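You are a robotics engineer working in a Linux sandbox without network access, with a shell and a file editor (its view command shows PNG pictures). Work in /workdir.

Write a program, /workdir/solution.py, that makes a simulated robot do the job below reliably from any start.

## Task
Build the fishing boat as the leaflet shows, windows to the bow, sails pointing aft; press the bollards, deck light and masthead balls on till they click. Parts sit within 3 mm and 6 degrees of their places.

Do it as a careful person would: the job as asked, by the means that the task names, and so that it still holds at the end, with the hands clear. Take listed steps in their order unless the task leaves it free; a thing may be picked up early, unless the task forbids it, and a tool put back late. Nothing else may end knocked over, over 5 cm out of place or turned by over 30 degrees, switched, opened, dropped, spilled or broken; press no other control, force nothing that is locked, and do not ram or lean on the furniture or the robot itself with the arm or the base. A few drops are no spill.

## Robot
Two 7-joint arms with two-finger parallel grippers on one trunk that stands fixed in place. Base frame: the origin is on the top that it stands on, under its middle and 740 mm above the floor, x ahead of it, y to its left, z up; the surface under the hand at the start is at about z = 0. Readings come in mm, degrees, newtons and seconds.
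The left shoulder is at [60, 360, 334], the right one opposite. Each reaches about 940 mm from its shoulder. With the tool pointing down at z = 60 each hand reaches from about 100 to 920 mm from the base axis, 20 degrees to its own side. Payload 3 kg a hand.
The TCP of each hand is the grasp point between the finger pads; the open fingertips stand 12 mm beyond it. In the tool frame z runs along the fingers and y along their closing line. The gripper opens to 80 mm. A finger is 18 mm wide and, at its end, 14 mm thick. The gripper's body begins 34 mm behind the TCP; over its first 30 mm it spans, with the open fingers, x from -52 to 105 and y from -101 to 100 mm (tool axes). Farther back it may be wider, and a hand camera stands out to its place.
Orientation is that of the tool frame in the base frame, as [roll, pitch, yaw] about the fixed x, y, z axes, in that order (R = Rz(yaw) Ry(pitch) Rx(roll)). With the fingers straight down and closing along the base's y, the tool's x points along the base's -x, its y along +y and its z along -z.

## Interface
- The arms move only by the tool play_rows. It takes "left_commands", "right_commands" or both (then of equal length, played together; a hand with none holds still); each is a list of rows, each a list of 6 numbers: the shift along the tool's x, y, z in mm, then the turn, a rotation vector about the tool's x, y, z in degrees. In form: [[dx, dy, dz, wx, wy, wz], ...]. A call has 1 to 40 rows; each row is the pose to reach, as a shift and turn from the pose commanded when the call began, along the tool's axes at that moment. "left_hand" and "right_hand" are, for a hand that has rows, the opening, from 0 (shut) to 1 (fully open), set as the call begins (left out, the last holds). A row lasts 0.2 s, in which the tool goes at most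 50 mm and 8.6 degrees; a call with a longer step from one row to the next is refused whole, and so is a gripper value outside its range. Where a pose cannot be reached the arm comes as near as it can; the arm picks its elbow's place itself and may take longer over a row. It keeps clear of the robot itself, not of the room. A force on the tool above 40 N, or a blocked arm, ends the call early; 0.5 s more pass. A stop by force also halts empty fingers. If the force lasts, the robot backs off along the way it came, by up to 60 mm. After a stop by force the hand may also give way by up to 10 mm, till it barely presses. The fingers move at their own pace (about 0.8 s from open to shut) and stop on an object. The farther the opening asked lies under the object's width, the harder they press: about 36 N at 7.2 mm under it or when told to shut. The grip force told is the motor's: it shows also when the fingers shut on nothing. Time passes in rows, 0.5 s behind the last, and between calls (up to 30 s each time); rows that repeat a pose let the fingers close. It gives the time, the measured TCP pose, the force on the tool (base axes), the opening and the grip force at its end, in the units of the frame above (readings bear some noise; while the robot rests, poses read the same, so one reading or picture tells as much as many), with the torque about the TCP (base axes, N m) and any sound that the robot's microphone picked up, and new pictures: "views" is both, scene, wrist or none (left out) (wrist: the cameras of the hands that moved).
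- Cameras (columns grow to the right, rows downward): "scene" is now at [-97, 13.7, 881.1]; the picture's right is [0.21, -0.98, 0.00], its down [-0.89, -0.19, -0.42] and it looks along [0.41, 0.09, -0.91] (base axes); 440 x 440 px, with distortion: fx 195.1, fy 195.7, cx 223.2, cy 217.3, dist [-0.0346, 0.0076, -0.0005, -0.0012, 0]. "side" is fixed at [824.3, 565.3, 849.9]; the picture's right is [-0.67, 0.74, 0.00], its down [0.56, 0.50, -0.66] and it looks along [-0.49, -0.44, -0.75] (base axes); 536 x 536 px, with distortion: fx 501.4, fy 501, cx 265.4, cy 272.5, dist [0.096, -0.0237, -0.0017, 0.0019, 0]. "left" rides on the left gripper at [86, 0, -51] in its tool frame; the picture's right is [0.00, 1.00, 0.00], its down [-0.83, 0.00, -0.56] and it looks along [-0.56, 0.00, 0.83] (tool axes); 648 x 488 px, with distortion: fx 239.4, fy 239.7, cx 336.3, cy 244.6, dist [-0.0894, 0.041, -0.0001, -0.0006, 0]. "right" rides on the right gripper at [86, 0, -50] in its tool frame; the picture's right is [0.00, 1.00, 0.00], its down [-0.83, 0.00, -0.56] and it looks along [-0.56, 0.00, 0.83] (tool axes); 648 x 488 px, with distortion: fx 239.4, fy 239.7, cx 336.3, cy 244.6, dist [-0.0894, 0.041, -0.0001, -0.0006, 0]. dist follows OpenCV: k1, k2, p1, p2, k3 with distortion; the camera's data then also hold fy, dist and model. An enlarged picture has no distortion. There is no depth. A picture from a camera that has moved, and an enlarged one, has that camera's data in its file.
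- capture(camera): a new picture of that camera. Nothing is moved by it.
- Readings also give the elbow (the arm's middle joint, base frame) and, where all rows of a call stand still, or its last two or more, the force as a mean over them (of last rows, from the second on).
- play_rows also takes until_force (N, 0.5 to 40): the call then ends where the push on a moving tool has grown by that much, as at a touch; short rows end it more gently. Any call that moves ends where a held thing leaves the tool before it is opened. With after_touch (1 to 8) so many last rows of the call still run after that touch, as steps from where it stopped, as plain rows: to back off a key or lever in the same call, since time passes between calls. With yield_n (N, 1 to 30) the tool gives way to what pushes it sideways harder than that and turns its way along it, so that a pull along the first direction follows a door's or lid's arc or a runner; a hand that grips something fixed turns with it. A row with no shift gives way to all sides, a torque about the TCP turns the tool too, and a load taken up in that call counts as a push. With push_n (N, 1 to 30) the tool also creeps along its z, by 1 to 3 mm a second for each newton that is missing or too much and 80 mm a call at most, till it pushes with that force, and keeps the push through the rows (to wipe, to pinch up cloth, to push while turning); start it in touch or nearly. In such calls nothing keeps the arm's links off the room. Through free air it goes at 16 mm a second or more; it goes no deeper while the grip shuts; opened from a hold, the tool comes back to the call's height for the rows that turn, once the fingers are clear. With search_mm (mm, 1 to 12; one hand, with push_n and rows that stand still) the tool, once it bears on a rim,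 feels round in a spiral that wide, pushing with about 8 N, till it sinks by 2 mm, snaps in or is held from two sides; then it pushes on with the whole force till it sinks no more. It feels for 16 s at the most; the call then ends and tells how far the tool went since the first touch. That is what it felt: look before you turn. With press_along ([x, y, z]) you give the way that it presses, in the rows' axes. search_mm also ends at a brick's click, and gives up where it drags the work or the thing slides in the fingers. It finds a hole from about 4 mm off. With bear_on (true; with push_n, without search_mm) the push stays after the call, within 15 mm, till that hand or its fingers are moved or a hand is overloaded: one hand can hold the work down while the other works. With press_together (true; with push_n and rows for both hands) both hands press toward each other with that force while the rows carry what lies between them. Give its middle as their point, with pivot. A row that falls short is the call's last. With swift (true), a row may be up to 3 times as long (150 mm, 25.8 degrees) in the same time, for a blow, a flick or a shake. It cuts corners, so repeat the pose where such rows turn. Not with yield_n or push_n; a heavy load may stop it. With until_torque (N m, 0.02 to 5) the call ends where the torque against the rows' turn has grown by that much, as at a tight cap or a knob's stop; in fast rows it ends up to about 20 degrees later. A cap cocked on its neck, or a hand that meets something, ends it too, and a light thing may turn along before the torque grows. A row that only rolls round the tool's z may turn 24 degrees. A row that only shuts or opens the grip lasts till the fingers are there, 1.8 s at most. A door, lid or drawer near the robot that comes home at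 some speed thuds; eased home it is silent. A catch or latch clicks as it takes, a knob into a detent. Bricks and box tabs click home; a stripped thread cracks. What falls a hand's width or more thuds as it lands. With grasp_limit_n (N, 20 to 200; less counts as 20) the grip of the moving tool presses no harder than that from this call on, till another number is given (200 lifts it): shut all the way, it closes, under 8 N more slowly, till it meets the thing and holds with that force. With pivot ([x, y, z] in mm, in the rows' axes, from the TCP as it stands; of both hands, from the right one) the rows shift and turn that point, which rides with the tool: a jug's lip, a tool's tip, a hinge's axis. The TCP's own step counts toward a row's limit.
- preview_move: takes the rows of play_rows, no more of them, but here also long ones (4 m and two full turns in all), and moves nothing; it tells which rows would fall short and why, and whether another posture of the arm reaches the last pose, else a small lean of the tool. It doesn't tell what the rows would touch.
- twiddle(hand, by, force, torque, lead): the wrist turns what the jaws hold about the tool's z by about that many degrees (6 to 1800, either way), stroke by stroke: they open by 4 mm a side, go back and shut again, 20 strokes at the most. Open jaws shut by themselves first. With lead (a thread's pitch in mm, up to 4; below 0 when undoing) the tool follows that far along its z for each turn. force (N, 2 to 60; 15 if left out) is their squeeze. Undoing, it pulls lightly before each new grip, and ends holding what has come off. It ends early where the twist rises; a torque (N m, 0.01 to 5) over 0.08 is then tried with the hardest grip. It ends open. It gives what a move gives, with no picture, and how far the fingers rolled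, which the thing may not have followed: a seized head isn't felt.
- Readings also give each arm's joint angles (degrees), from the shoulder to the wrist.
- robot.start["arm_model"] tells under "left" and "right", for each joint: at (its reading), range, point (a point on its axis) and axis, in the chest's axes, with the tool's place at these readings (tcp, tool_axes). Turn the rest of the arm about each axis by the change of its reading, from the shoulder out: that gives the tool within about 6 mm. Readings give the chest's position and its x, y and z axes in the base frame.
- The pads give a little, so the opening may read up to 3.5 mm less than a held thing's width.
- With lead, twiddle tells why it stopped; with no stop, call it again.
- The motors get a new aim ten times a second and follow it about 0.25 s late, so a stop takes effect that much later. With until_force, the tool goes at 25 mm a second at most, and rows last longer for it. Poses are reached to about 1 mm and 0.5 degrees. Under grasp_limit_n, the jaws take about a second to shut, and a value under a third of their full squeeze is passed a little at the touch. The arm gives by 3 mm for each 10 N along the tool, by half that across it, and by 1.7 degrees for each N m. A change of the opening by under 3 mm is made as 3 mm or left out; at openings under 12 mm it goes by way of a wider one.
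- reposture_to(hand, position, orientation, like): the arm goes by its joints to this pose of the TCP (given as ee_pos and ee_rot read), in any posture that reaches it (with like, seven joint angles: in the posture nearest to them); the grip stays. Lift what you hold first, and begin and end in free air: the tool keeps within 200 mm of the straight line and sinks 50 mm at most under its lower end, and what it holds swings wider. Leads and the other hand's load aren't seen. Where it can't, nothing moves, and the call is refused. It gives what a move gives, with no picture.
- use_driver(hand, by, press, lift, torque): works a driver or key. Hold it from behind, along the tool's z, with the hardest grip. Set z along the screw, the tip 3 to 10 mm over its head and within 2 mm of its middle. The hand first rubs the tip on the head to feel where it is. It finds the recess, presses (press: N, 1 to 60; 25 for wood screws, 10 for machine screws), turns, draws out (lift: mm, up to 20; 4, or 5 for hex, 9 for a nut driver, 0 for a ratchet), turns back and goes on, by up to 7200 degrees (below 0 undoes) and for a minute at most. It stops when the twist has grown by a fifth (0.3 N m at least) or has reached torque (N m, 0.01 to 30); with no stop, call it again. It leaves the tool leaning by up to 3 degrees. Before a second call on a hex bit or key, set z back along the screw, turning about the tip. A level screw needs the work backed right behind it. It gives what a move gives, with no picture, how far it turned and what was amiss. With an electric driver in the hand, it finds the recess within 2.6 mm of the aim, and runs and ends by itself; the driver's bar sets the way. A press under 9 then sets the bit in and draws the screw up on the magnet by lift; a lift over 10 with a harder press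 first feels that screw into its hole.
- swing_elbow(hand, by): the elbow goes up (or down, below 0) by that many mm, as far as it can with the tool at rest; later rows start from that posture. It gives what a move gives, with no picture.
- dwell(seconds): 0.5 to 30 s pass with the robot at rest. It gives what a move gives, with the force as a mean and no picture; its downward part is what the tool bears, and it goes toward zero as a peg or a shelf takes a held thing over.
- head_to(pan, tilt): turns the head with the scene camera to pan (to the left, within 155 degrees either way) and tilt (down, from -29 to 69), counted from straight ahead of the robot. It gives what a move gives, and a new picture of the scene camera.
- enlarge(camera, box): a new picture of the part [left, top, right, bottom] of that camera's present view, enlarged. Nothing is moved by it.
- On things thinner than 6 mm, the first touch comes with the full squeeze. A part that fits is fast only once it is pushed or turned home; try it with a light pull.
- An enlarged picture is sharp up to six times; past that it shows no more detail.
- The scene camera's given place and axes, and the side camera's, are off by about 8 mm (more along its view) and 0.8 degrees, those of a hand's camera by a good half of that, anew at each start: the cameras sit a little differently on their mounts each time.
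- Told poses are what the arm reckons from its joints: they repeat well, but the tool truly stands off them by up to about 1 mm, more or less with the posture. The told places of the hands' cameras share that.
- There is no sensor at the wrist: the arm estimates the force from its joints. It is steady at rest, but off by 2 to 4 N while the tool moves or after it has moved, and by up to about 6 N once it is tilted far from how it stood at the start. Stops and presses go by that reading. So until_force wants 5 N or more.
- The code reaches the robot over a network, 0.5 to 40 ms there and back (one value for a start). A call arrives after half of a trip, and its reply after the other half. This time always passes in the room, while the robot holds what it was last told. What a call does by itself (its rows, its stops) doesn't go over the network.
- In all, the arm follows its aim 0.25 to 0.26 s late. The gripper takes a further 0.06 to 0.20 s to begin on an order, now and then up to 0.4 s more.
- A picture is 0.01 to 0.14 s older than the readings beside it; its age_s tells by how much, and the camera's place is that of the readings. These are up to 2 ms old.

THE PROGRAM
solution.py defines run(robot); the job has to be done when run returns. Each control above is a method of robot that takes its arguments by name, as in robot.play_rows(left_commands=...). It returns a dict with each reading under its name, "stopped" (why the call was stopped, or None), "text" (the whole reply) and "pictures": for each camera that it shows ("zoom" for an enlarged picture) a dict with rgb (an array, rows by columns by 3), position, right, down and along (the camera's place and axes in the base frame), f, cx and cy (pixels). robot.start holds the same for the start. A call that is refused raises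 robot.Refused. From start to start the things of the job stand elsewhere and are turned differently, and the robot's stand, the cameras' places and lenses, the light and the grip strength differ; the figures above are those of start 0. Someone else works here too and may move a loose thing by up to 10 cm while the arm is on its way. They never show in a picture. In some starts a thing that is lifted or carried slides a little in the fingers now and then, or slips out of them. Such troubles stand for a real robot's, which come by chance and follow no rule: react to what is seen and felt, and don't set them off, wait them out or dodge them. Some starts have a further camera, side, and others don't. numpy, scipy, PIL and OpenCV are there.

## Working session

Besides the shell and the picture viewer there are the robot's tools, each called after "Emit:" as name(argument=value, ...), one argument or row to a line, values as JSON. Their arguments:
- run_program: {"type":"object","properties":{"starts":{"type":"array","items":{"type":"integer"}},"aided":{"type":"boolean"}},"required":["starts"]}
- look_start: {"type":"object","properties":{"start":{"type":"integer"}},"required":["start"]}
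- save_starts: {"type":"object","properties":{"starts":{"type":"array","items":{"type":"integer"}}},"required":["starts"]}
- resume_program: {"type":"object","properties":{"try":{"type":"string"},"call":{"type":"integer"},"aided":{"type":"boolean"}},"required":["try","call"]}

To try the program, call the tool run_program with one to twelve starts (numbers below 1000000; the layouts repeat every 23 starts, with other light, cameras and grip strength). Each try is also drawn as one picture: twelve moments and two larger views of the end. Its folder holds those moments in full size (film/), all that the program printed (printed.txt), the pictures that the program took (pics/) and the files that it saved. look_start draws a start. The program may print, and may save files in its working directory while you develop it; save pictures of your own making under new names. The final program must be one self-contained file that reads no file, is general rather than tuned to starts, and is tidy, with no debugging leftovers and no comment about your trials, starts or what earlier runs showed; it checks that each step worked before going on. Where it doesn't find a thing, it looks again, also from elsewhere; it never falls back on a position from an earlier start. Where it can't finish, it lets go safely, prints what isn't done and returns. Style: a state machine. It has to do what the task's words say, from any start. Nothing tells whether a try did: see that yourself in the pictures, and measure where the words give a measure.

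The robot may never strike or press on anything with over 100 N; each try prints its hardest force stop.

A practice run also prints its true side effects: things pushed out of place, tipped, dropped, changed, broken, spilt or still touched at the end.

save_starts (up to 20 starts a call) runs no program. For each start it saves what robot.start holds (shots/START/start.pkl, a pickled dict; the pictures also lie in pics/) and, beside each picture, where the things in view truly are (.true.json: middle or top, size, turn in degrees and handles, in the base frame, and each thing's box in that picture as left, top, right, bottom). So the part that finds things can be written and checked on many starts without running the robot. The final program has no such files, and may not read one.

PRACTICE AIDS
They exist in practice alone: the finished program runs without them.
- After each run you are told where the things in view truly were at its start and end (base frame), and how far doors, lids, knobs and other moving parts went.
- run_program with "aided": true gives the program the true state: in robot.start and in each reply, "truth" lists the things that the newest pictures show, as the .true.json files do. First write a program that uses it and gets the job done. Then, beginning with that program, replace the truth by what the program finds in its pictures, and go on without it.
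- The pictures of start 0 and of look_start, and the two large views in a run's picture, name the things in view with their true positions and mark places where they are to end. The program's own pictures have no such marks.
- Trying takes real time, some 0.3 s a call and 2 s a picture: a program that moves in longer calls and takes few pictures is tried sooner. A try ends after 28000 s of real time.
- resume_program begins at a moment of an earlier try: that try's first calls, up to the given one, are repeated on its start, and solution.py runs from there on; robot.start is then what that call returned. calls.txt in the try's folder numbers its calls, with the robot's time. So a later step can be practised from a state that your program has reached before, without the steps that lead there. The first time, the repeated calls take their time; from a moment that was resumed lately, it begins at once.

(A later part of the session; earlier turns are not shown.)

```bash
cd /workdir; cat src/j_builder.py
```

```text
# ---------------------------------------------------------------- the job

MID_LOOK = 35.0         # an empty hand takes a second look this high over its grip
LAST_LOOK = 3.0         # a held part gets a last look this high over its peg
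TRIAL_PRESS, GENTLE_PRESS, FIRM_PRESS = 9.0, 15.0, 29.0     # N: on a rim, against rubbing, and to make a part click
# Where to feel for a peg, from its measured place: along the camera's view, where that is least sure, and across.
FEELERS = ((0, 0), (1.7, 0), (-1.7, 0), (0, 1.7), (0, -1.7), (3.4, 0), (-3.4, 0), (0, 0))
TOLERANCES = (2.5, 3.5, 5.0)    # how proud (mm), how turned and how tipped (degrees) a fitted part may look
ATTEMPTS = 40           # how often one step may look round, plan or recover


class State(enum.Enum):
    LOOK_ROUND = enum.auto()
    CALIBRATE = enum.auto()
    SEARCH = enum.auto()
    SURVEY = enum.auto()
    MAKE_ROOM = enum.auto()
    PLAN = enum.auto()
    APPROACH = enum.auto()
    TAKE = enum.auto()
    CARRY = enum.auto()
    SET_ASIDE = enum.auto()
    SIGHT = enum.auto()
    AIM = enum.auto()
    SET_ON = enum.auto()
    PRESS = enum.auto()
    LIFT_OFF = enum.auto()
    LET_GO = enum.auto()
    PUSH_HOME = enum.auto()
    CHECK = enum.auto()
    RECOVER = enum.auto()
    PUT_DOWN = enum.auto()
    GIVE_UP = enum.auto()
    FINISH = enum.auto()
    DONE = enum.auto()


class Builder:
    """The state machine. Each state is a method that returns the next state."""

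    def __init__(self, robot):
        self.world = World(robot.start)
        self.hands = {arm: Hand(robot, self.world, arm) for arm in self.world.arms}
        self.planner = Planner(self.world)
        self.scout = Scout(robot, self.world)
        self.scout.measure_table(self.scout.head_view(robot.start["pictures"]["scene"]), 250)
        self.uncalibrated = list(self.hands.values())
        self.todo = list(STEPS)
        self.put_off = set()        # the steps that there is no way to do till something else has been cleared away
        self.cramped = None         # the parts to be set aside ahead of their turn, with the tries left for each
        self.berth = None           # where the hull goes to make room for one of them; it is moved only once
        self.attempts = Counter()   # at each step, since the last one was done
        self.rounds = 0             # how often the head has looked round
        self.feelers = []           # the offsets that are left to try for its peg
        self.setbacks = 0           # how often the held part's way had to be planned anew
        self.rejected = False       # the step's part is on the boat, but has to be taken and set on again
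        self.pushes = 0             # how often the fingertips have pressed on it
        self.felt = False           # they have felt how high it stands
        self.trouble = None         # the latest thing that went wrong
        self.hints = []             # where lost parts may well be: (point, how far round it)
        self.overview = None        # the head's picture of the table
        self.unconfirmed = []       # what the head has found there, and a hand's camera is still to look at
        self.transfer = None        # the plan for the part in work
        self.hand = None            # the hand that carries it out
        self.views = []             # close views of the part before it is gripped
        self.seat = None            # where the part is to end, as last measured

    def run(self, state=State.LOOK_ROUND):
        while state is not State.DONE:
            if state in (State.LOOK_ROUND, State.PLAN, State.RECOVER):
                self.attempts[self.step] += 1
                state = state if self.attempts[self.step] <= ATTEMPTS else State.GIVE_UP
            try:
                state = getattr(self, state.name.lower())()
            except (Trouble, ArithmeticError, LookupError, ValueError) as trouble:
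                self.trouble, state = trouble, State.RECOVER

    @property
    def step(self):
        """The leaflet's next step, passing over those that are put off and those that build on them."""
        free = (step for k, step in enumerate(self.todo) if step not in self.put_off
                and all(math.dist(step.seat[:2], under.seat[:2]) > 25 for under in self.todo[:k]))
        return next(free, self.todo[0])

    @property
    def part(self):
        return self.transfer.part

    @property
    def target(self):
        return self.transfer.targets.poses[self.transfer.place.index]

    def can_rest(self, hand, rest):
        return hand.stands_at(rest) or self.world.arm_room(hand.arm, rest, hand.arm.spheres, [hand.load])[0] > -LEEWAY

    def park(self, hand, rests=None):
        for rest in self.planner.rests(hand.arm) if rests is None else rests:
            if self.can_rest(hand, rest):
                return hand.travel(rest)
        raise Blocked(f"no place to park the {hand.name} arm")

    def go(self, reach, idle):
        """Parks the other arm and travels to the reach, which is not tried again if that fails."""
        hand, other = self.hands[reach.arm], self.hands[self.world.other(reach.arm)]
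        try:
            if not self.can_rest(other, idle):
                self.park(hand)
            self.park(other, [idle])
            hand.travel(reach.posture)
        except Blocked:
            self.world.refused[reach.arm].append(reach.posture)
            raise
        return hand

    def go_best(self, find_reach, hands=None):
        """Sends the hand with the cheapest reach there; returns that hand, or None if neither has a reach."""
        options = []
        for hand in hands or [hand for hand in self.hands.values() if not hand.load]:
            for idle in self.planner.idles(hand.arm):
                reach = find_reach(hand.arm, idle)
                if reach:
                    options.append((reach.cost + self.planner.parking(hand.arm, idle), reach, idle))
                    break
        return self.go(*min(options, key=lambda option: option[0])[1:]) if options else None

    def go_and_look(self, point, distance, hands=None, **how):
        return self.go_best(lambda arm, idle: self.planner.viewpoint(arm, point, distance, idle=idle, **how), hands)

    def look_round(self):
        """With the arms out of the way, in another place each time, the head finds the hull, rack and leaflet."""
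        self.rounds += 1
        for hand in self.hands.values():
            self.park(hand, np.roll(self.planner.rests(hand.arm), 3 - 3 * self.rounds, 0))
        self.overview = self.scout.head_zoom()
        if not self.scout.find_furniture(self.overview):
            raise Trouble("the hull, the rack or the leaflet is not to be seen")
        self.scout.measure_table(self.overview, 250)
        self.world.unknown = min(self.world.unknown, 110.0)
        self.unconfirmed = [self.world.rack]
        return State.CALIBRATE if self.uncalibrated else State.SEARCH

    def calibrate(self):
        """One hand learns how its camera sits, from three views of the hull."""
        hand, hull = self.uncalibrated[0], self.world.hull.pose
        middle = carry(hull, DECK * UP)
        hull_views, finger_views = [], []
        for side in ((-1, 0), (0.4, -hand.arm.side), (0.4, hand.arm.side)):
            if self.go_and_look(middle, 240, [hand], slants=(20, 10), side=side, skip=[self.world.hull]):
                hull_views.append(self.scout.wide(hand))
                finger_views.append(hand.look(hand.pose[:3, 3], 62))
        hull = calibrate(hand, hull, hull_views, finger_views) if len(hull_views) > 1 else None
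        if hull is None:
            raise Trouble(f"the {hand.name} camera's pictures of the hull don't agree")
        if len(self.uncalibrated) == len(self.hands):
            self.scout.realign(self.overview, hull)
        self.uncalibrated.remove(hand)
        self.scout.scan(hand)
        if self.uncalibrated:
            return State.CALIBRATE
        self.scout.note_bare(self.overview)
        return State.SEARCH

    def next_target(self):
        """The point of the table where a missing part is likeliest to be."""
        spots = [(point, 25.0) for point, radius in self.scout.spots(self.overview) if radius < 65 and not self.hints]
        target = self.scout.next_target([*self.hints, *spots, (self.world.hull.pose[:3, 3], 300.0)])
        if target is None:
            self.scout.start_over()
            self.scout.tumbled |= {part.kind for part in self.world.parts.values() if part.pose is None}
            self.attempts[self.step] += ATTEMPTS // 4
            raise Trouble("a part is nowhere to be seen")
        return target

    def search(self):
        """Looks at one more piece of the table, till the rack has been seen from near by and every part is found."""
        if self.world.complete and not self.unconfirmed:
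            if self.world.unknown:
                self.scout.map_clutter()
            self.hints = []
            return State.SURVEY if self.cramped is None else State.PLAN
        hand = self.go_and_look(self.unconfirmed.pop().pose[:3, 3] if self.unconfirmed else self.next_target(), 350)
        if hand and not self.scout.scan(hand):
            return State.LOOK_ROUND
        return State.SEARCH

    def miss(self, part, point, reach):
        """Notes that a part has to be looked for round a point."""
        part.local = part.parent = None
        self.rejected, self.pushes, self.felt = False, 0, False
        self.scout.lost |= {step for step in self.todo if self.world.parts[step] is part}
        self.hints.append((point, reach))
        self.scout.start_over()
        return State.SEARCH

    def survey(self):
        """Finds the parts that the growing boat would box in, and whether the hull shuts one of them in already."""
        planner, parts, bare = self.planner, self.world.parts, self.scout.cells[self.scout.bare]
        steps = [step for step in self.todo if planner.boxed_in(self.todo, step, bare)]
        self.cramped = {parts[step]: 4 for step in steps}
        for step in steps if self.berth is None else ():
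            if planner.stuck(self.todo, step, bare):
                self.berth = planner.better_berth(self.todo, parts[step], bare)
                return State.PLAN if self.berth is None else State.MAKE_ROOM
        return State.PLAN

    def make_room(self):
        """Slides the hull a little over the table, holding it by the rim of its hold."""
        hull, berth = self.world.hull, self.berth
        planned, self.cramped, self.berth = hull.pose, None, None
        hand = self.go_best(self.planner.rim_grip)
        if hand:
            hand.release(RIM_OPENING)
            if not self.scout.scan(hand):
                return State.LOOK_ROUND
            hand.dive()
            if not hand.glide(hull.pose @ inverse(planned) @ raised(hand.pose, -APPROACH), 5, until_force=10):
                raise Blocked("the fingers didn't get round the rim of the hold")
            hand.play(STANDSTILL, 0)
            grip = inverse(hull.pose) @ hand.pose
            hand.glide(berth @ grip, 2, until_force=20)
            moved = hand.pose @ inverse(grip)
            hull.put(frame(moved[:3, 3] * [1, 1, 0], yaw_of(moved)))
            hull.evidence, self.unconfirmed = 0.0, [hull]
            hand.release(RIM_OPENING)
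            hand.withdraw()
        self.berth = berth
        return State.SEARCH

    def next_transfer(self):
        """What brings the job on: saving a part from being boxed in, the step itself, or making the step possible."""
        planner, parts, bare = self.planner, self.world.parts, self.scout.cells[self.scout.bare]
        for step in self.todo[1:]:
            transfer = self.cramped.get(parts[step]) and planner.staging(self.todo, step, bare)
            if transfer:
                self.cramped[parts[step]] -= 1
                return transfer
        part = parts[self.step]
        neighbours = [step for step in self.todo if parts[step].parent is None and parts[step] is not part
                      and gap(parts[step].pose, part.pose) < 150]
        clearings = filter(None, (planner.staging(self.todo, step, bare, twice=False) for step in neighbours))
        return (planner.fitting(self.step) or (part.parent is None and planner.staging(self.todo, self.step, bare))
                or min(clearings, key=lambda way: way.cost + gap(way.part.pose, part.pose) / 4, default=None))

    def plan(self):
        if self.hand and self.hand.load:
            self.transfer.place = None
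            self.setbacks += 1
            return State.CARRY
        if not self.world.complete:
            return State.SEARCH
        if self.world.parts[self.step].parent is self.world.hull and not self.rejected:
            return State.CHECK
        self.transfer = self.next_transfer()
        if not self.transfer:
            step = self.step
            if not any(self.world.refused.values()):
                self.put_off.add(step)
            self.world.forget_refusals()
            self.attempts[step] += ATTEMPTS // 5
            raise Trouble(f"no way to bring the {step.name} to its place")
        self.hand = self.hands[self.transfer.pick.arm]
        return State.APPROACH

    def approach(self):
        """Goes to where the part is expected, and makes sure that it still lies there."""
        hand, part, transfer, hold = self.hand, self.part, self.transfer, self.transfer.hold
        planned = transfer.pick.pose @ inverse(hold["stance"])
        self.go(transfer.pick, transfer.idle)
        hand.release(hold["opening"])
        if not self.scout.scan(hand):
            return State.LOOK_ROUND
        if part.pose is not None and gap(part.pose, planned) > 15:
            return State.SEARCH
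        view = part.pose is not None and self.scout.find_again(hand, part)
        if not view:
            return self.miss(part, planned[:3, 3], 100.0)
        found = aligned(part.kind, part.pose, planned)
        room = self.planner.hand_room((found @ hold["stance"])[None], APPROACH, hold["opening"], [part],
                                      lean=hold["lean"])[0]
        if gap(found, planned) > 6 or angle(found, planned) > 8 or room <= -LEEWAY:
            return State.SEARCH
        part.put(found, part.parent)
        self.views = [view]
        return State.TAKE

    def take(self):
        """Comes down round the part in two stages, measuring it at each, then grips and lifts it."""
        hand, part, hold = self.hand, self.part, self.transfer.hold
        pose, parent, top = part.pose, part.parent, hand.pose[2, 3]
        hand.dive(hold["lean"])
        for height, pace in ((MID_LOOK, 12), (0.0, 5)):
            if not hand.glide(raised(pose @ hold["stance"], height, hold["lean"]), pace, until_force=10):
                self.world.refused[hand.arm].append(self.transfer.pick.posture)
                raise Blocked("the fingers didn't get round the part")
            self.views.append(self.scout.close_view(hand, part))
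            pose = self.scout.triangulate(self.views, part, pose)
            if pose is None:
                raise Trouble("the part is not where it was")
        if not hand.grasp(part, pose, hold):
            hand.release(hold["opening"])
            self.world.refused[hand.arm].append(self.transfer.pick.posture)
            raise Trouble("the grip missed the part")
        if not hand.withdraw(**({"until_force": 14} if parent else {})) and parent:
            hand.way_out = top
            hand.glide(pose @ hand.grip, 5, until_force=10)
            hand.let_go(hold["opening"], pose, parent)
            if part.kind.clicks:        # it is fast after all
                return self.tick_off()
            raise Blocked("the part didn't come free")
        self.setbacks = 0
        return State.CARRY

    def replan_place(self, choices):
        """Finds a new way to put the part down as it sits in the fingers, or else lets the table undo its sag."""
        hand, transfer = self.hand, self.transfer
        idles = [transfer.idle, *self.planner.idles(hand.arm)]
        for grip, targets in [*((hand.grip, targets) for targets in choices), (hand.first_grip, self.free_spots())]:
            transfer.hold["grip"] = grip
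            for drop, idle in itertools.product((0, 2, 4, 8, 12) if targets.aside else (0, 2, 4), idles):
                place = self.planner.placing(hand.arm, self.part, transfer.hold, targets.raised(drop), idle)
                if place:
                    hand.grip, transfer.targets, transfer.place, transfer.idle = grip, targets.raised(drop), place, idle
                    return
        self.world.forget_refusals()
        raise Blocked("no way to put the part down")

    def free_spots(self):
        return self.planner.free_spots(self.part, self.scout.cells[self.scout.bare])

    def carry(self):
        """Brings the held part over its target, and looks how it sits in the fingers.

        A part that has twice failed to go on is rather set aside, to be gripped anew.
        """
        transfer = self.transfer
        if transfer.place is None:
            seats, spots = self.planner.seats(self.step), self.free_spots()
            anew = self.setbacks > 1 and not self.step.racked
            self.replan_place([spots] if transfer.targets.aside else [spots, seats] if anew else [seats, spots])
        self.go(transfer.place, transfer.idle)
        if transfer.targets.aside and self.setbacks:
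            return State.SET_ASIDE
        self.scout.measure_grip(self.hand)
        if self.has_slid():
            return State.PLAN
        self.feelers = list(FEELERS)
        return State.SET_ASIDE if transfer.targets.aside else State.SIGHT

    def has_slid(self):
        """Whether the part sits so differently in the fingers that the plan no longer holds."""
        transfer, grip, index = self.transfer, self.hand.grip, self.transfer.place.index
        room = self.planner.hand_room(transfer.targets.poses[[index]] @ grip, transfer.targets.heights[index],
                                      transfer.hold["width"] + RELEASE_PLAY, [self.part])[0]
        return room <= -LEEWAY or gap(transfer.hold["grip"], grip) > 6 or angle(transfer.hold["grip"], grip) > 7

    def set_aside(self):
        """Lowers the part on to the table, to take it anew from there."""
        hand, part, transfer = self.hand, self.part, self.transfer
        hand.dive()
        hand.glide(shifted(self.target, 7 * UP) @ hand.grip, 5, until_force=8)
        hand.glide(shifted(self.target, -1 * UP) @ hand.grip, 1.5, until_force=6)
        if gap(part.pose, self.target) > 6:
            raise Trouble("something lies where the part was to be set down")
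        hand.let_go(transfer.hold["width"] + RELEASE_PLAY, transfer.targets.rests[transfer.place.index])
        if lean_of(part.pose) > 45:
            self.scout.tumbled.add(part.kind)
        self.cramped.pop(part, None)
        return State.PLAN

    def sight(self):
        """Measures the seat from above. The hand draws back from a masthead, which the held part would hide."""
        hand = self.hand
        if self.step.on in (FORE_MAST, AFT_MAST):
            hand.glide(shifted(hand.pose, 25 * np.cross(hand.pose[:3, 1], UP)), 10, until_force=10)
        wide = self.scout.wide(hand)
        if self.scout.track(wide, self.world.hull) is False:
            return State.LOOK_ROUND
        self.seat = self.scout.measure_seat(hand, self.step, wide)
        if self.step.kind.swivels:
            self.seat = self.seat @ frame(yaw=50 * round(yaw_of(inverse(self.seat) @ self.target) / 50))
        hand.dive()
        return State.AIM

    def seated_tool(self, height):
        """The tool's pose with the held part that high over its seat."""
        return aligned(self.part.kind, self.seat, self.part.pose) @ frame(height * UP) @ self.hand.grip

    def height(self):
        """How high the held part is over its seat."""
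        return (inverse(self.seat) @ self.part.pose)[2, 3]

    def last_height(self):
        """How high over its seat the held part is to be let go."""
        return max(self.target[2, 3] - self.seat[2, 3], 0) + 0.6

    def aim(self):
        """Brings the held part close over its peg, looking again at how it sits in the fingers."""
        hand, across = self.hand, self.hand.pose[:3, 1]
        feeler = np.dot(self.feelers.pop(0), [np.cross(across, UP), across])
        for _ in range(3):
            if not hand.glide(shifted(self.seated_tool(self.step.slide + LAST_LOOK), feeler), 8, until_force=14):
                self.world.refused[hand.arm].append(self.transfer.place.posture)
                raise Blocked(f"something is in the way over the {self.step.name}'s place")
            self.scout.measure_grip(hand)
            if self.has_slid():
                hand.withdraw()
                return State.PLAN
            aimed = shifted(self.seated_tool(self.height()), feeler)
            if gap(hand.pose, aimed) < 0.7 and angle(hand.pose, aimed) < 1.5:
                break
        hand.tare()
        return State.PRESS if self.step.kind.clicks else State.SET_ON

    def sink(self, height, pace):
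        """Goes down along the peg till the held part is that high over its seat, or meets something."""
        self.hand.glide(shifted(self.hand.pose, (height - self.height()) * self.seat[:3, 2]), pace, until_force=7)

    def bear_down(self, force, travel):
        """Presses on the held part, and looks whether it has given way in the fingers instead."""
        self.hand.press(force, travel)
        if not self.hand.clicked:
            self.scout.measure_grip(self.hand, pressed=True)

    def lower(self, height, pace):
        """Brings the held part down to that height, pressing gently where it rubs; tells whether it got there."""
        for _ in range(4):
            self.sink(height, pace)
            stop = self.height()
            if stop > height + 1:
                self.bear_down(GENTLE_PRESS, min(stop - height, 5))
            if self.height() < height + 1 or self.height() > stop - 3:
                break
        return self.height() < height + 2.5

    def set_on(self):
        """Slides the part down its peg, slowly at first."""
        end = self.last_height()
        if self.lower(max(self.step.slide - 4.5, end), 1.5) and (self.lower(end, 4) or self.height() < end + 10):
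            return State.LET_GO
        return State.LIFT_OFF

    def press(self):
        """Presses the held part on: lightly till it is past the rim of its peg, and only then firmly."""
        self.sink(self.last_height() + 1, 1.5)
        for force, depth in ((TRIAL_PRESS if self.feelers else FIRM_PRESS, 2.5), (FIRM_PRESS, 4)):
            self.bear_down(force, self.height() + 0.6)
            if self.hand.clicked:
                break
            if self.height() > self.step.slide - depth:
                return State.LIFT_OFF
        return State.LET_GO

    def lift_off(self):
        """The part has met the rim of its peg: lifts it, to try a little to the side."""
        self.hand.withdraw()
        if not self.feelers:
            raise Trouble(f"the {self.step.name} doesn't go on")
        return State.SIGHT

    def let_go(self):
        seat = aligned(self.part.kind, self.seat, self.world.hull.pose)
        self.rejected, self.pushes, self.felt = False, 0, False
        self.hand.let_go(self.transfer.hold["width"] + RELEASE_PLAY, seat, self.world.hull)
        return State.CHECK

    def push_home(self):
        """Presses the part on with the shut fingertips, which also feel how high it stands."""
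        part = self.part
        self.pushes += 1
        hand = self.go_best(lambda arm, idle: self.planner.prod(arm, part, idle))
        if hand:
            self.hand = hand
            hand.release(0)
            self.scout.track(self.scout.wide(hand), self.world.hull)
            hand.dive()
            hand.clicked = False
            top, tip = part.shape.high * UP, FINGERTIP * UP
            hand.grope(shifted(hand.pose, carry(part.pose, top + 5 * UP) - carry(hand.pose, tip)), 5, 8)
            hand.tare()
            hand.press(FIRM_PRESS if part.kind.clicks else GENTLE_PRESS, 12 + max(self.faults()[0], 0))
            if part.kind.clicks:
                part.put(shifted(part.pose, (carry(hand.pose, tip) - carry(part.pose, top)) * UP), self.world.hull)
                self.felt = True
            hand.withdraw()
        return State.CHECK

    def faults(self):
        """How far the step's part stands proud of its seat, and by how much it is turned and tipped."""
        local, period = self.part.local, self.part.kind.period
        return np.array([local[2, 3] - self.step.seat[2], period and abs(wrap(yaw_of(local), period)), lean_of(local)])

    def look_from_abeam(self, part, distance):
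        """Takes a free hand to see a part on the boat from the side, a sail from half aft; the view, or None."""
        hull = self.world.hull.pose
        side = hull[:2, 1] * np.sign(part.local[1, 3].round(-1) or -hull[:2, 1] @ hull[:2, 3])
        side = side - part.kind.swivels * part.pose[:2, 0]
        hand = self.go_and_look(carry(part.pose, part.shape.middle), distance, slants=(40, 30, 50, 20), side=side,
                                skip=[part])
        if hand:
            self.scout.track(self.scout.wide(hand), self.world.hull)
            return self.scout.close_view(hand, part, 14)
        return None

    def inspect(self):
        """Measures the part on the boat, from a second side if one picture leaves doubt; tells whether it is there."""
        step, part, kind = self.step, self.part, self.step.kind
        views = [self.scout.close_view(self.hand, part, 14)]
        if not kind.swivels:
            sighting = self.scout.measure_fitted(views, step, self.world.seat(step))
            plain = sighting.credible and (not kind.tokens or facing(views, kind, part.pose) > 0.3)
            if (kind.clicks and sighting.cover > 0.4) or (plain and (self.faults() <= TOLERANCES).all()):
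                return True
        view = self.look_from_abeam(part, 200)
        sighting = self.scout.measure_fitted([*views, view] if view else views, step, self.world.seat(step))
        return sighting.cover > 0.25 and (kind.clicks or sighting.share > 0.3)

    def check(self):
        """A part is in place once it has clicked, or is seen or felt there. Else it is pressed, retaken or sought."""
        step, part = self.step, self.part
        if not (step.kind.clicks and self.hand.clicked):
            if not (self.faults()[0] > -3.5 if self.felt else self.inspect()):
                return self.miss(part, part.pose[:3, 3], 150.0)
            proud, turned, tipped = self.faults() > TOLERANCES
            if self.pushes < 2 and (proud or tipped or step.kind.clicks):
                return State.PUSH_HOME
            if turned or tipped or step.kind.clicks or self.faults()[0] > 5:
                self.rejected = True
                return State.PLAN
        return self.tick_off()

    def tick_off(self):
        self.part.local = frame(self.step.seat, yaw_of(self.part.local))
        self.todo.remove(self.step)
        self.attempts, self.put_off, self.rejected = Counter(), set(), False
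        self.world.forget_refusals()
        return State.PLAN if self.todo else State.FINISH

    def recover(self):
        """Gets the hands into free air, notes a part that has slipped, and picks the job up from what is known."""
        hand = self.hand
        if isinstance(self.trouble, Slipped) and hand.load:
            self.scout.tumbled.add(self.part.kind)
            if hand.still_holds():
                return State.PUT_DOWN
            hand.load = None
            self.miss(self.part, hand.pose[:3, 3], 80.0)
        for hand in self.hands.values():
            hand.withdraw()
        return State.LOOK_ROUND if self.uncalibrated else State.SEARCH

    def put_down(self):
        """Lowers the held part till it touches, however it hangs: over a free spot, unless it is low down already."""
        hand, part = self.hand, self.part
        if hand.way_out == -np.inf:
            with contextlib.suppress(Blocked):
                self.replan_place([self.free_spots()])
                self.go(self.transfer.place, self.transfer.idle)
            hand.dive()
        hand.grope(shifted(hand.pose, -hand.pose[2, 3] * UP), 3, 8)
        hand.let_go(self.transfer.hold["width"] + PICK_PLAY, part.pose)
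        return self.miss(part, hand.pose[:3, 3], 80.0)

    def give_up(self):
        """Puts down what is held, and tells what is not done."""
        with contextlib.suppress(Trouble):
            self.recover()
            if self.hand and self.hand.load:
                self.put_down()
        print(f"Not done: {', '.join(step.name for step in self.todo)} ({self.trouble}).")
        return State.FINISH

    def finish(self):
        for hand in self.hands.values():
            with contextlib.suppress(Trouble):
                self.park(hand)
        return State.DONE


def run(robot):
    Builder(robot).run()
```

```bash
cd /workdir; cat dev/ev.py | head -80; ls runs/037_start153 | head -20; tail -5 runs/037_start153/log.txt | cut -c1-300
```

```text
# offline access to the looks of a run: looks(RUN) -> events; stage(e) -> (builder, hand, view) as at that look
import sys,io,os,collections; A=sys.argv[1:]; sys.argv=['x']; exec(open('/workdir/dev/replay.py').read().split("if __name__")[0])
LOG=io.StringIO()
class R: n=0; t=0; f=None
REC=R
calls_of=functools.cache(calls_of)
def runs(*specs): return [f'{int(d.split("/")[-1][:3])}_{d.split("start")[-1]}' for s in specs for d in sorted(glob.glob(f'/workdir/runs/{int(s.split("_")[0]):03d}_start{(s+"_*").split("_")[1]}'))]
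@functools.cache
def looks(run):
    f=open(rundir(run)+'/events.pkl','rb'); out=[]
    while True:
        try: out.append(dict(pickle.load(f),run=run))
        except EOFError: return out
def at(run,call): return next(e for e in looks(run) if e['call']==call)
@functools.cache
def builder(run):
    F=Fake(run); F.by={c[0]:c for c in F.c}; b=Builder(F); b.fake=F; return b
class One:
    Refused=Exception
    def __init__(s,r): s.r=r
    def __getattr__(s,n): return lambda **k:s.r
def stage(e):
    b=builder(e['run']); W=b.world; by=restore(W,e); b.by=by
    for h in b.hands.values():
        d=e['hands'][h.name]; h.correction,h.mount,h.green=(np.array(d[k]) for k in('correction','mount','green'))
        h.load=by.get(d['load']); h.grip=None if d['grip'] is None else np.array(d['grip']); W.postures[h.arm]=np.array(d['q']); W.openings[h.arm]=e['open'][h.name]
    b.todo=[s for s in STEPS if s.name not in e['done']]; b.scout.tumbled={s.kind for s in STEPS if s.name in e['tumbled']}
    h=next(h for h in b.hands.values() if h.name==e['by']); r=with_pics(e['run'],e['call'],b.fake.by[e['call']][3])
    h.robot=One(r); h.pose=np.eye(4)
    v=_look(h,*(() if h.name in r['pictures'] else (np.array([0.,0,200]),50))).balance(e['green']); v.call=e['call']
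    return b,h,v
def truth_at(run,call):
    c=[c for c in calls_of(run) if c[0]<=call and isinstance(c[3],dict) and c[3].get('truth')]; return c[-1][3]['truth']
def crop(v,shape,poses,S=300,label='',grow=.62):
    px=v.project(carry(poses[0],shape.corners)); c=(px.min(0)+px.max(0))/2; r=np.ptp(px,axis=0).max()*grow; sc=min(S/2/r,6)
    im=draw(v,[(shape,p) for p in poses],sc)
    im=cv2.getRectSubPix(im,(S,S),tuple((c*sc).tolist())); cv2.putText(im,label,(3,14),0,.45,(255,255,0),1); return im
def sheet(ims,cols,path='/workdir/v/a.png'):
    ims=list(ims)
    while len(ims)%cols: ims.append(0*ims[0])
    cv2.imwrite(path,np.vstack([np.hstack(ims[i:i+cols]) for i in range(0,len(ims),cols)]))
calls.pkl
calls.txt
events.pkl
film
film.png
log.txt
pics
printed.txt
snaps.jsonl
solution.py
[900] == recover port bollard t=1181 m335
Not done: port bollard, starboard bollard, orange fish load, teal fish load, deckhouse, smokestack, wheelhouse, cabin roof, deck light, red side lamp, green side lamp, fore mast, aft mast, mast collar, orange sail, white sail, fore masthead ball, aft masthead ball (a part is nowhere to be seen).
[900] == finish port bollard t=1181 m335
[900]   find: right 1 legs p1.0 to [  0. -45.   0. 105.   0. 120. -45.] tcp [ 274. -360.  672.] 0.0s
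[902] END sim 1185 real 3045 cpu 769
```

```bash
cd /workdir; cat > dev/f1.py <<'E'
exec(open('/workdir/dev/ev.py').read())
for run in runs(*A):
    for c in calls_of(run):
        r=c[3]
        if isinstance(r,dict) and r.get('stopped') and 'until' not in str(c[2]):
            _print(run,c[0],c[1],str(r['stopped'])[:200])
        elif isinstance(r,dict) and r.get('stopped'):
            import re
            m=re.findall(r'(\d+\.?\d*) N',str(r['stopped']))
            if m and max(map(float,m))>35: _print(run,c[0],c[1],str(r['stopped'])[:200])
E
python3 dev/f1.py 37_153; grep -n -i "force" runs/037_start153/calls.txt | grep -v until_force | head; sed -n 1,3p runs/037_start153/calls.txt | cut -c1-200; python3 dev/tt.py 37_153 0 900 hull | head
```

```text
37_153 102 play_rows stopped in row 4 (right hand): the force on the tool passed its limit at 94 N (the readings are from after the stop); the commanded pose is now the measured one
1 1.6 s reposture_to
2 4.0 s reposture_to
3 5.3 s reposture_to
37_153 
```

```bash
cd /workdir; cat src/h_hand.py; cat src/f_world.py
```

```text
# ---------------------------------------------------------------- moving and looking

NARROWEST_VIEW = 36.0       # the radius that an enlarged picture covers at least
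STANDSTILL = [[0.0] * 6]
PRESS_STEP = 1.4            # adds about 3 N against something hard


class Trouble(Exception):
    """Something did not go as planned."""


class Blocked(Trouble):
    """A move could not be planned, was refused, or did not arrive."""


class Slipped(Trouble):
    """The held part has left the fingers, or twisted between them."""


class Hand:
    """One arm with its gripper and camera. Every reply of the robot keeps the world's postures up to date."""

    def __init__(self, robot, world, arm):
        self.robot, self.world, self.arm, self.name = robot, world, arm, arm.name
        self.correction = np.eye(4)     # from the camera's pose as told to its true one
        self.green = TABLE_GREEN        # the table's colour in its latest pictures
        self.load = None                # the part held
        self.grip = None                # the tool's pose in that part's axes
        self.first_grip = None          # the same, before the part could sag or slide
        self.held_width = 0.0           # the opening just after it was gripped
        self.clicked = False            # whether a click was heard since
        self.way_out = -np.inf          # while the fingers are among things: the height to go straight back to
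        self.lean = 0.0                 # how far from upright that way is
        self.astray = False             # the robot has picked another posture than the one that the route asked for
        self.idle_force = np.zeros(3)   # what the force reads with nothing touched
        self.note(robot.start)
        self.mount = inverse(self.pose) @ View(robot.start["pictures"][self.name]).told
        self.lens = robot.start["pictures"][self.name]

    def note(self, reply):
        self.force = np.array(reply[f"{self.name}_ft_force"], float)
        self.clicked |= any(word in str(reply.get("heard")) for word in ("snap", "click"))
        turn = Rotation.from_euler("xyz", reply[f"{self.name}_ee_rot"], degrees=True)
        self.stand(frame(reply[f"{self.name}_ee_pos"], rotation=turn.as_matrix()))
        self.world.postures[self.arm] = np.array(reply[f"{self.name}_joint angles"], float)
        self.world.openings[self.arm] = float(reply[f"{self.name}_grip_width"])
        if self.load and self.opening < self.held_width - 3.5:
            raise Slipped(f"a part slipped in the {self.name} hand")
        return reply

    def stand(self, pose):
        self.pose = pose
        if self.load:
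            self.load.put(pose @ inverse(self.grip))

    @property
    def opening(self):
        return self.world.openings[self.arm]

    def call(self, control, **arguments):
        try:
            return getattr(self.robot, control)(**arguments)
        except self.robot.Refused as refusal:
            raise Blocked(str(refusal)) from refusal

    def spheres(self):
        """The arm with what it holds."""
        points = carry(inverse(self.grip), self.load.shape.surface(16)) if self.load else []
        held = np.array([(TOOL, point, 1, 0, 5, 0) for point in points], SPHERE)
        return np.concatenate([self.arm.opened(self.opening), held])

    def stands_at(self, posture):
        return np.abs(posture - self.world.postures[self.arm]).max() < 5 and gap(self.pose, self.arm.tool(posture)) < 2

    def travel(self, posture):
        """Goes to a posture along a route that keeps clear of the world, and by another where that one fails."""
        if self.stands_at(posture):
            return
        for _ in range(6):
            router = Router(self.world, self.arm, posture, self.spheres(), [self.load])
            route, self.astray = router.find(), False
            if route is None:
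                break
            if all(self.swing(goal, router) for goal in route):
                return
        raise Blocked(f"no free way for the {self.name} arm")

    def swing(self, goal, router):
        """Goes straight in the joints, by stages; tells whether the robot took them all and the way stayed clear."""
        start = self.world.postures[self.arm]
        line = np.linspace(start, goal, 2 + int(np.abs(goal - start)[:6].max() / 12.5))[1:]
        while len(line):
            stages = list(dict.fromkeys(min(stage, len(line) - 1) for stage in (3, 1, 5)))
            if self.astray and not router.clear(self.world.postures[self.arm], line[stages[0]]):
                return False
            taken = next((stage for stage in stages if self.reposture(line[stage])), None)
            if taken is None and not self.creep(line[0]):
                self.world.refused[self.arm].append(line[0])
                return False
            line = line[(taken or 0) + 1:]
        return True

    def creep(self, q):
        """Follows the tool's path to a posture near by in rows, which may come closer to the robot's own body."""
        start = self.world.postures[self.arm]
        count = 1 + int(np.abs(q - start) @ np.maximum(LEVERS / 30, 0.125))
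        rows = [six_of(inverse(self.arm.tool(start)) @ self.arm.tool(stop)).tolist()
                for stop in np.linspace(start, q, min(count, 40) + 1)[1:]]
        self.play(rows, until_force=15)
        return gap(self.pose, self.arm.tool(q)) < 4

    def reposture(self, q):
        """Goes to a posture near by; tells whether the robot took it."""
        pose, before = self.arm.tool(q), self.world.postures[self.arm]
        orientation = Rotation.from_matrix(pose[:3, :3]).as_euler("xyz", degrees=True)
        try:
            reply = self.robot.reposture_to(hand=self.name, position=pose[:3, 3].tolist(),
                                            orientation=orientation.tolist(), like=q.tolist())
        except self.robot.Refused:
            return False
        self.world.trails[self.arm] = [*self.world.trails[self.arm][-5:], before]
        self.note(reply)
        self.astray = np.abs(q - self.world.postures[self.arm]).max() > 4
        if gap(self.pose, pose) > 8:
            self.world.refused[self.arm].append(q)
            raise Blocked(f"the {self.name} arm stopped on its way: {reply['stopped']}")
        return True

    def rows(self, goal, step):
        way = inverse(self.pose) @ goal
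        whole = np.r_[way[:3, 3], spin_of(way)]
        count = math.ceil(max(np.linalg.norm(whole[:3]) / step, np.linalg.norm(whole[3:]) / 6, 1))
        return np.linspace(0, whole, min(count, 40) + 1)[1:].tolist()

    def play(self, rows, opening=None, **options):
        options[f"{self.name}_commands"] = rows
        if opening is not None:
            options[f"{self.name}_hand"] = float(np.clip(opening / 80, 0, 1))
        return self.note(self.call("play_rows", **options))

    def glide(self, goal, step=20.0, opening=None, **options):
        """Goes in a straight line, `step` mm a row; tells whether it arrived."""
        stopped = self.play(self.rows(goal, step), opening, **options)["stopped"]
        return gap(self.pose, goal) < (2 if stopped else 5)

    def grope(self, goal, step, force):
        """Glides till it arrives or gets no farther, since a light force also shows now and then in free air."""
        for _ in range(4):
            start = self.pose
            if self.glide(goal, step, until_force=force) or gap(start, self.pose) < 2:
                break

    def dive(self, lean=0.0):
        """Notes from where it is going down among things."""
        self.way_out, self.lean = self.pose[2, 3], lean

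    def grasp(self, part, pose, hold):
        """Shuts the fingers on a part that lies at that pose; tells whether they hold something of its width."""
        astray = six_of(inverse(pose @ hold["stance"]) @ self.pose)
        self.play(STANDSTILL, 0)
        if not -4.5 < self.opening - hold["width"] < 3:
            return False
        self.grip = self.first_grip = hold["grip"] @ nudge(astray * [1, 0, 1, 0, 1, 0])
        self.load, self.held_width, self.clicked = part, self.opening, False
        self.stand(self.pose)
        return True

    def still_holds(self):
        """Lets the fingers shut after a slip; tells whether the part has only twisted between them."""
        self.held_width = 0.0
        self.play(STANDSTILL, 0)
        self.held_width = self.opening
        return self.opening > 1.2

    def release(self, opening):
        self.load = None
        self.play(STANDSTILL, opening)

    def let_go(self, opening, pose, parent=None):
        """Leaves the held part at that pose, and goes straight up to the height that it came from."""
        self.load.put(pose, parent)
        self.release(opening)
        self.withdraw()

    def withdraw(self, **options):
        """Goes straight up out from among things; tells whether it got there."""
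        rise = self.way_out - self.pose[2, 3]
        free = rise < 1 or self.glide(raised(self.pose, rise, self.lean), 12, **options)
        self.way_out = -np.inf
        return free

    def tare(self):
        """Notes what the force reads after a free move downwards."""
        self.idle_force = self.force

    def jog(self, shift):
        """Moves the aim by a shift in the base frame; tells whether the robot stopped, and gave way, instead."""
        return self.play([[*(shift @ self.pose[:3, :3]), 0.0, 0.0, 0.0]])["stopped"]

    def press(self, force, travel):
        """Pushes down by small steps till it hears a click, reaches that force or has sunk that far; then eases off.

        It gives way to the sideways force that comes from the arm's bending.
        """
        start = aim = self.pose[2, 3]
        for _ in range(26):
            push = self.force - self.idle_force
            if self.clicked or push[2] > force or start - self.pose[2, 3] > travel:
                break
            if self.jog([*(0.15 * push[:2]), -PRESS_STEP]):
                return
            aim -= PRESS_STEP
        self.jog(0.8 * max(self.pose[2, 3] - aim, 0) * UP)

    def look(self, points=None, margin=0.0):
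        """A picture: the camera's whole view, or the part of it that shows base-frame points with a margin."""
        if points is None:
            picture = self.call("capture", camera=self.name)["pictures"][self.name]
        else:
            whole, points = View(self.lens), np.atleast_2d(points)
            whole.pose = self.pose @ self.mount @ self.correction
            ways = circle(1, 0, count=4) @ whole.pose[:3, :3].T
            pixels = whole.project(np.r_[(points[:, None] + margin * ways).reshape(-1, 3),
                                         points.mean(0) + NARROWEST_VIEW * ways])
            size = whole.size * np.clip(np.max(np.ptp(pixels, axis=0) / whole.size), 1 / 6, 1)
            corner = np.clip((pixels.min(0) + pixels.max(0) - size) / 2, 0, whole.size - size)
            box = np.r_[corner, corner + size].round().astype(int).tolist()
            picture = self.call("enlarge", camera=self.name, box=box)["pictures"]["zoom"]
        view = View(picture, self.correction)
        view.tool = view.told @ inverse(self.mount)
        view.robot = [self.world.beads(self.arm, False), self.world.beads(self.world.other(self.arm)),
                      (PALM, view.tool), *((FINGER, view.tool @ pose) for pose in finger_poses(self.opening))]
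        self.stand(view.tool)
        return view.balance(self.green)

# ---------------------------------------------------------------- what stands in the arms' way

TRAVEL_ROOM = 20.0                                      # kept free round a travelling arm
BODY_FOOT = 28.0                                        # the robot keeps its berth from itself above this height
LEVERS = np.array([11, 11, 8, 9, 4, 4, 1.8])            # about how many mm a degree of each joint moves the hand


@dataclass(eq=False)
class Thing:
    """Something in the scene. `local` is its pose on its parent, or None while its place is unknown."""

    kind: Kind
    local: np.ndarray = None
    parent: "Thing" = None
    evidence: float = 0.0       # how many edge points bore out its pose

    @property
    def shape(self):
        return self.kind.shape

    @property
    def pose(self):
        if self.parent is None or self.local is None:
            return self.local
        return None if self.parent.pose is None else self.parent.pose @ self.local

    def put(self, pose, parent=None):
        self.local, self.parent = pose if parent is None else inverse(parent.pose) @ pose, parent


def fixture(solids, pose=np.eye(4)):
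    return Thing(Kind(Shape(plain=solids, grain=5)), pose)


def separation(a, a_radii, b, b_radii):
    """The least gaps (n) between two sets of spheres whose centres are (n, i, 3) and (n or 1, j, 3)."""
    squares = np.sum(a ** 2, -1)[:, :, None] + np.sum(b ** 2, -1)[:, None] - 2 * a @ b.transpose(0, 2, 1)
    return (np.sqrt(np.maximum(squares, 0)) - a_radii[:, None] - b_radii).min((1, 2))


class World:
    """The robot, the room and the things on the table, as far as they are known."""

    def __init__(self, start):
        self.arms = [Arm(name, start) for name in ("right", "left")]
        self.postures, self.openings = {}, {}
        self.trails = {arm: [] for arm in self.arms}     # postures that each arm has lately passed through
        self.refused = {arm: [] for arm in self.arms}    # postures that have proved to be of no use
        head = np.asarray(start["pictures"]["scene"]["position"], float)
        post = np.linspace(circle(22, 100, count=12), circle(40, head[2], head[0], head[1], count=12), 4)
        base = [lathe([(74, 0), (70, 70), (58, 140)]), block(165, 194, 0, 20, -72), block(150, 150, 0, 85, -55)]
        self.fixtures = [*(fixture(base, frame(arm.shoulder * [1, 1, 0])) for arm in self.arms),
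                         fixture([lathe([(53, 0), (53, 36), (36, 86)]), block(168, 58, 85, 103, -11), post[:3]])]
        # What the robot takes for its own body, as upright rods with round ends: x, y, radius, bottom, top.
        rods = np.array([(0, 0, 72.5, 0, 120), (-50, 0, 74, 78, 78), (0, 0, 66, 138, 138), (0, 0, 55, 138, 205)])
        self.body = [(0, 0, 8, 0, 600), *(rod + [*arm.shoulder[:2], 0, 0, 0] for arm in self.arms for rod in rods)]
        self.head = fixture([post[2:], block(160, 160, head[2] - 80, head[2] + 80, head[0], head[1])])
        self.hull, self.rack, self.leaflet = Thing(HULL), Thing(RACK), Thing(LEAFLET)
        self.parts = {step: Thing(step.kind, frame(step.racked), self.rack) if step.racked else Thing(step.kind)
                      for step in STEPS}
        self.clutter = []
        self.table = np.array([[-100.0, -600.0], [750.0, 600.0]])    # its near right and far left corners
        self.unknown = 230.0                                         # things not yet seen may stand this high

    @property
    def complete(self):
        """Whether the place of every part is known."""
        return all(part.pose is not None for part in self.parts.values())

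    def things(self, skip=()):
        every = [self.head, *self.fixtures, *self.clutter, self.hull, self.rack, self.leaflet, *self.parts.values()]
        return [thing for thing in every if thing not in skip and thing.pose is not None]

    def riders(self, thing):
        """The thing and all that it carries."""
        return [thing, *(rider for part in self.parts.values() if part.parent is thing for rider in self.riders(part))]

    def laden(self, thing):
        """A thing together with the low parts that have been fitted to it: those things, and their joint shape."""
        steps = tuple(step for step, part in self.parts.items() if part.parent is thing and not step.racked)
        return [thing, *(self.parts[step] for step in steps)], boat_shape(steps) if steps else thing.shape

    def seat(self, step):
        """Where a step's part is to sit: on the hull, or on the part that carries it."""
        if step.on is None or self.parts[step.on].parent is not self.hull:
            return self.hull.pose @ frame(step.seat)
        return self.parts[step.on].pose @ frame(np.subtract(step.seat, step.on.seat))

    def floors(self):
        """The things on which a part may come to lie, with the heights of their tops."""
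        boxes = [(part, step.seat[2] + step.kind.grippable[1]) for step, part in self.parts.items()
                 if part.parent is self.hull and len(step.kind.widths) == 2]
        return [(self.hull, DECK), (self.rack, RACK_TOP), *boxes]

    def other(self, arm):
        return self.arms[1 - self.arms.index(arm)]

    def on_table(self, points, inset=0.0):
        return np.all((points[..., :2] > self.table[0] + inset) & (points[..., :2] < self.table[1] - inset), -1)

    def screens(self, skip=()):
        """The things as (shape, pose)."""
        return [(thing.shape, thing.pose) for thing in self.things([self.head, *skip])]

    @contextlib.contextmanager
    def supposing(self, places):
        """For a while, has the parts stand elsewhere: places is {part: (pose, parent)}."""
        before = {part: (part.local, part.parent) for part in places}
        for part, place in places.items():
            part.put(*place)
        try:
            yield
        finally:
            for part in places:
                part.local, part.parent = before[part]

    def beads(self, arm, with_hand=True):
        """An arm as it stands, as a screen."""
        spheres = arm.spheres[(arm.spheres["jaw"] == 0) & (with_hand | (arm.spheres["link"] < TOOL - 1))]
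        return Beads(arm.centres(self.postures[arm], spheres)[0], spheres["radius"]), np.eye(4)

    def clearance(self, points, reach, skip=()):
        """The distance from each point to the nearest thing, up to the reach."""
        found = np.array(np.broadcast_to(reach, len(points)), float)
        around = (points - found[:, None]).T.copy(), (points + found[:, None]).T.copy()
        lowest, highest = around[0].min(1, initial=np.inf), around[1].max(1, initial=-np.inf)
        for thing in self.things(skip):
            pose, shape = thing.pose, thing.shape
            middle, half = carry(pose, shape.middle), np.abs(pose[:3, :3]) @ (shape.high - shape.middle)
            if np.all((lowest < middle + half) & (highest > middle - half)):
                near = np.all((around[0] < (middle + half)[:, None]) & (around[1] > (middle - half)[:, None]), 0)
                found[near] = np.minimum(found[near], shape.distance(carry(inverse(pose), points[near])))
        return found

    def room(self, centres, spheres, skip=(), enough=TRAVEL_ROOM):
        """The least gap that each set of spheres has to spare, up to `enough`; below 0 it is too near to something."""
        need = spheres["radius"] + spheres["room"]
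        x, y, z = np.moveaxis(centres, -1, 0)
        reach = np.tile(need + enough, len(centres))
        free = self.clearance(centres.reshape(-1, 3), reach, skip).reshape(z.shape)
        room = np.min([free, z - self.unknown, self.table[1, 0] - x, self.table[1, 1] - y], 0) - need
        for rod_x, rod_y, radius, bottom, top in self.body:
            apart = np.sqrt((x - rod_x) ** 2 + (y - rod_y) ** 2 + (z - np.clip(z, bottom, top)) ** 2) - radius
            room = np.minimum(room, np.maximum(apart - spheres["berth"], BODY_FOOT - z) - spheres["radius"])
        return room.min(1, initial=enough)

    def arm_room(self, arm, q, spheres, skip=(), idle=None):
        """The room that the spheres have in each posture, the other arm as it stands or in the posture `idle`."""
        link, radii, shy = spheres["link"], spheres["radius"], spheres["radius"] + spheres["berth"]
        centres = arm.centres(q, spheres)
        other = self.other(arm)
        beside = other.centres(self.postures[other] if idle is None else idle, other.bulk)
        big = (radii > 6) | (spheres["room"] == 0)
        room = np.minimum(self.room(centres[:, link > 1], spheres[link > 1], skip),
                          separation(centres[:, big], shy[big], beside, other.bulk["radius"] + 6))
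        upper, fore, hand = link < 3, link == 4, big & (link == TOOL)
        wrist = big & (link > 3) & ((link > 4) | (spheres["at"][:, 2] > -100))
        folds = np.min([(self.table[1, 1] - centres[:, link < 2, 1] - (radii + spheres["room"])[link < 2]).min(1),
                        separation(centres[:, wrist], shy[wrist], centres[:, upper], radii[upper] + 4),
                        separation(centres[:, hand], radii[hand], centres[:, fore], radii[fore] - 4)], 0)
        return np.where(folds < 0, np.minimum(folds, room), room)

    def forget_refusals(self):
        self.refused = {arm: [] for arm in self.arms}

    def untried(self, arm, q, apart):
        """Which postures lie that many degrees from all that have proved to be of no use."""
        return np.all(np.abs(q[:, None] - np.reshape(self.refused[arm], (-1, 7))).max(2) > apart, 1)


class Router:
    """Finds an arm's way to a posture, straight in the joints from stop to stop.

    It grows a tree of postures from either end till the two meet, and makes do with less room as it goes on.
    """

    STRIDE = 22.0       # mm between the postures that are checked

    def __init__(self, world, arm, goal, spheres, skip=()):
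        self.world, self.arm, self.spheres, self.skip = world, arm, spheres, skip
        self.ends = np.array([world.postures[arm], goal])
        self.tools = np.array([arm.tool(q) for q in self.ends])
        self.end_room = world.arm_room(arm, self.ends, spheres, skip)
        self.trees = [[[q]] for q in self.ends]     # for each end, the ways that lead away from it
        self.patience = 1.0                         # falls to 0, where the arm barely gets through
        self.random = np.random.default_rng(0)

    def passable(self, q):
        """Which postures have the room that the arm should have gained since it left either end."""
        away = np.linalg.norm(self.arm.links(q)[1][:, TOOL, None] - self.tools[:, :3, 3], axis=2)
        slope, most = 0.01 + 0.14 * self.patience, 3 + (TRAVEL_ROOM - 4.5) * self.patience
        needed = np.minimum((self.end_room - 1.5 + slope * away).min(1), most)
        return ((self.world.arm_room(self.arm, q, self.spheres, self.skip) >= needed) & (self.arm.slack(q) > 0)
                & (self.world.untried(self.arm, q, 8) | (away[:, 0] < 20)))

    def clear(self, a, b):
        line = np.linspace(a, b, 3 + int(np.abs(a - b) @ LEVERS / self.STRIDE))
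        return self.passable(line[2::5]).all() and self.passable(line).all()

    def lifted(self, end):
        """Postures with the hand straight above where it is at that end."""
        found = [self.ends[end]]
        for height in np.arange(30, 250, 30):
            found.append(self.arm.follow(found[-1], shifted(self.tools[end], height * UP)[None])[0])
        return [q for q in found[2::2] if self.arm.slack(q) > 2]

    def grow(self, end, aims, strides=12):
        """Extends a tree from its nearest postures towards the aims, each as far as the way is free."""
        tree = self.trees[end]
        tips = np.array([way[-1] for way in tree])
        nearest = (np.abs(aims[:, None] - tips) @ LEVERS).argmin(1)
        lengths = np.maximum(np.abs(aims - tips[nearest]) @ LEVERS / self.STRIDE, 1)
        ways, reached = np.arange(len(aims)), tips[nearest]
        for stride in range(1, strides + 1):
            ways = ways[lengths[ways] > stride - 1]
            if len(ways):
                q = aims[ways] + (tips[nearest] - aims)[ways] * np.maximum(1 - stride / lengths[ways, None], 0)
                free = self.passable(q)
                ways = ways[free]
                reached[ways] = q[free]
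        tree += [[*tree[k], q] for k, q in zip(nearest, reached) if np.any(q != tips[k])]

    def aims(self, end, count):
        """Random postures: near a tree, near the other tree, and with the hand high in front."""
        own, other = (np.array([tree[k][-1] for k in self.random.integers(len(tree), size=count)])
                      for tree in (self.trees[end], self.trees[1 - end]))
        aims = np.where(self.random.random(own.shape) < self.random.random((count, 1)), other, own)
        aims[::3, :4] = 0, -10, 0, 90
        aims += self.random.normal(0, 30, aims.shape) * (self.random.random(aims.shape) < 0.5)
        return np.clip(aims, self.arm.low + 4, self.arm.high - 4)

    def shortened(self, stops):
        route, at = [], 0
        while at < len(stops) - 1:
            at = next((k for k in range(len(stops) - 1, at + 1, -1) if self.clear(stops[at], stops[k])), at + 1)
            route.append(stops[at])
        return route

    def find(self):
        """The stops after the present posture, or None."""
        failed = set()
        for attempt in range(45):
            self.patience = min(max(1.3 - attempt / 12, 0), 1)
            for end in (0, 1) if attempt else ():
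                trail = self.world.trails[self.arm] * (1 - end)
                first = np.reshape(self.lifted(end) + trail, (-1, 7))
                self.grow(end, *((first, 40) if attempt == 1 else (self.aims(end, 30),)))
            a, b = (np.array([way[-1] for way in tree]) for tree in self.trees)
            apart = np.abs(a[:, None] - b) @ LEVERS
            for i, j in failed:
                apart[i, j] = np.inf
            for _ in range(min(apart.size - len(failed), 10)):
                i, j = np.unravel_index(apart.argmin(), apart.shape)
                if self.clear(a[i], b[j]):
                    return self.shortened(self.trees[0][i] + self.trees[1][j][::-1])
                failed.add((i, j))
                apart[i, j] = np.inf
                apart[i] *= 1.3
                apart[:, j] *= 1.3
        return None
```

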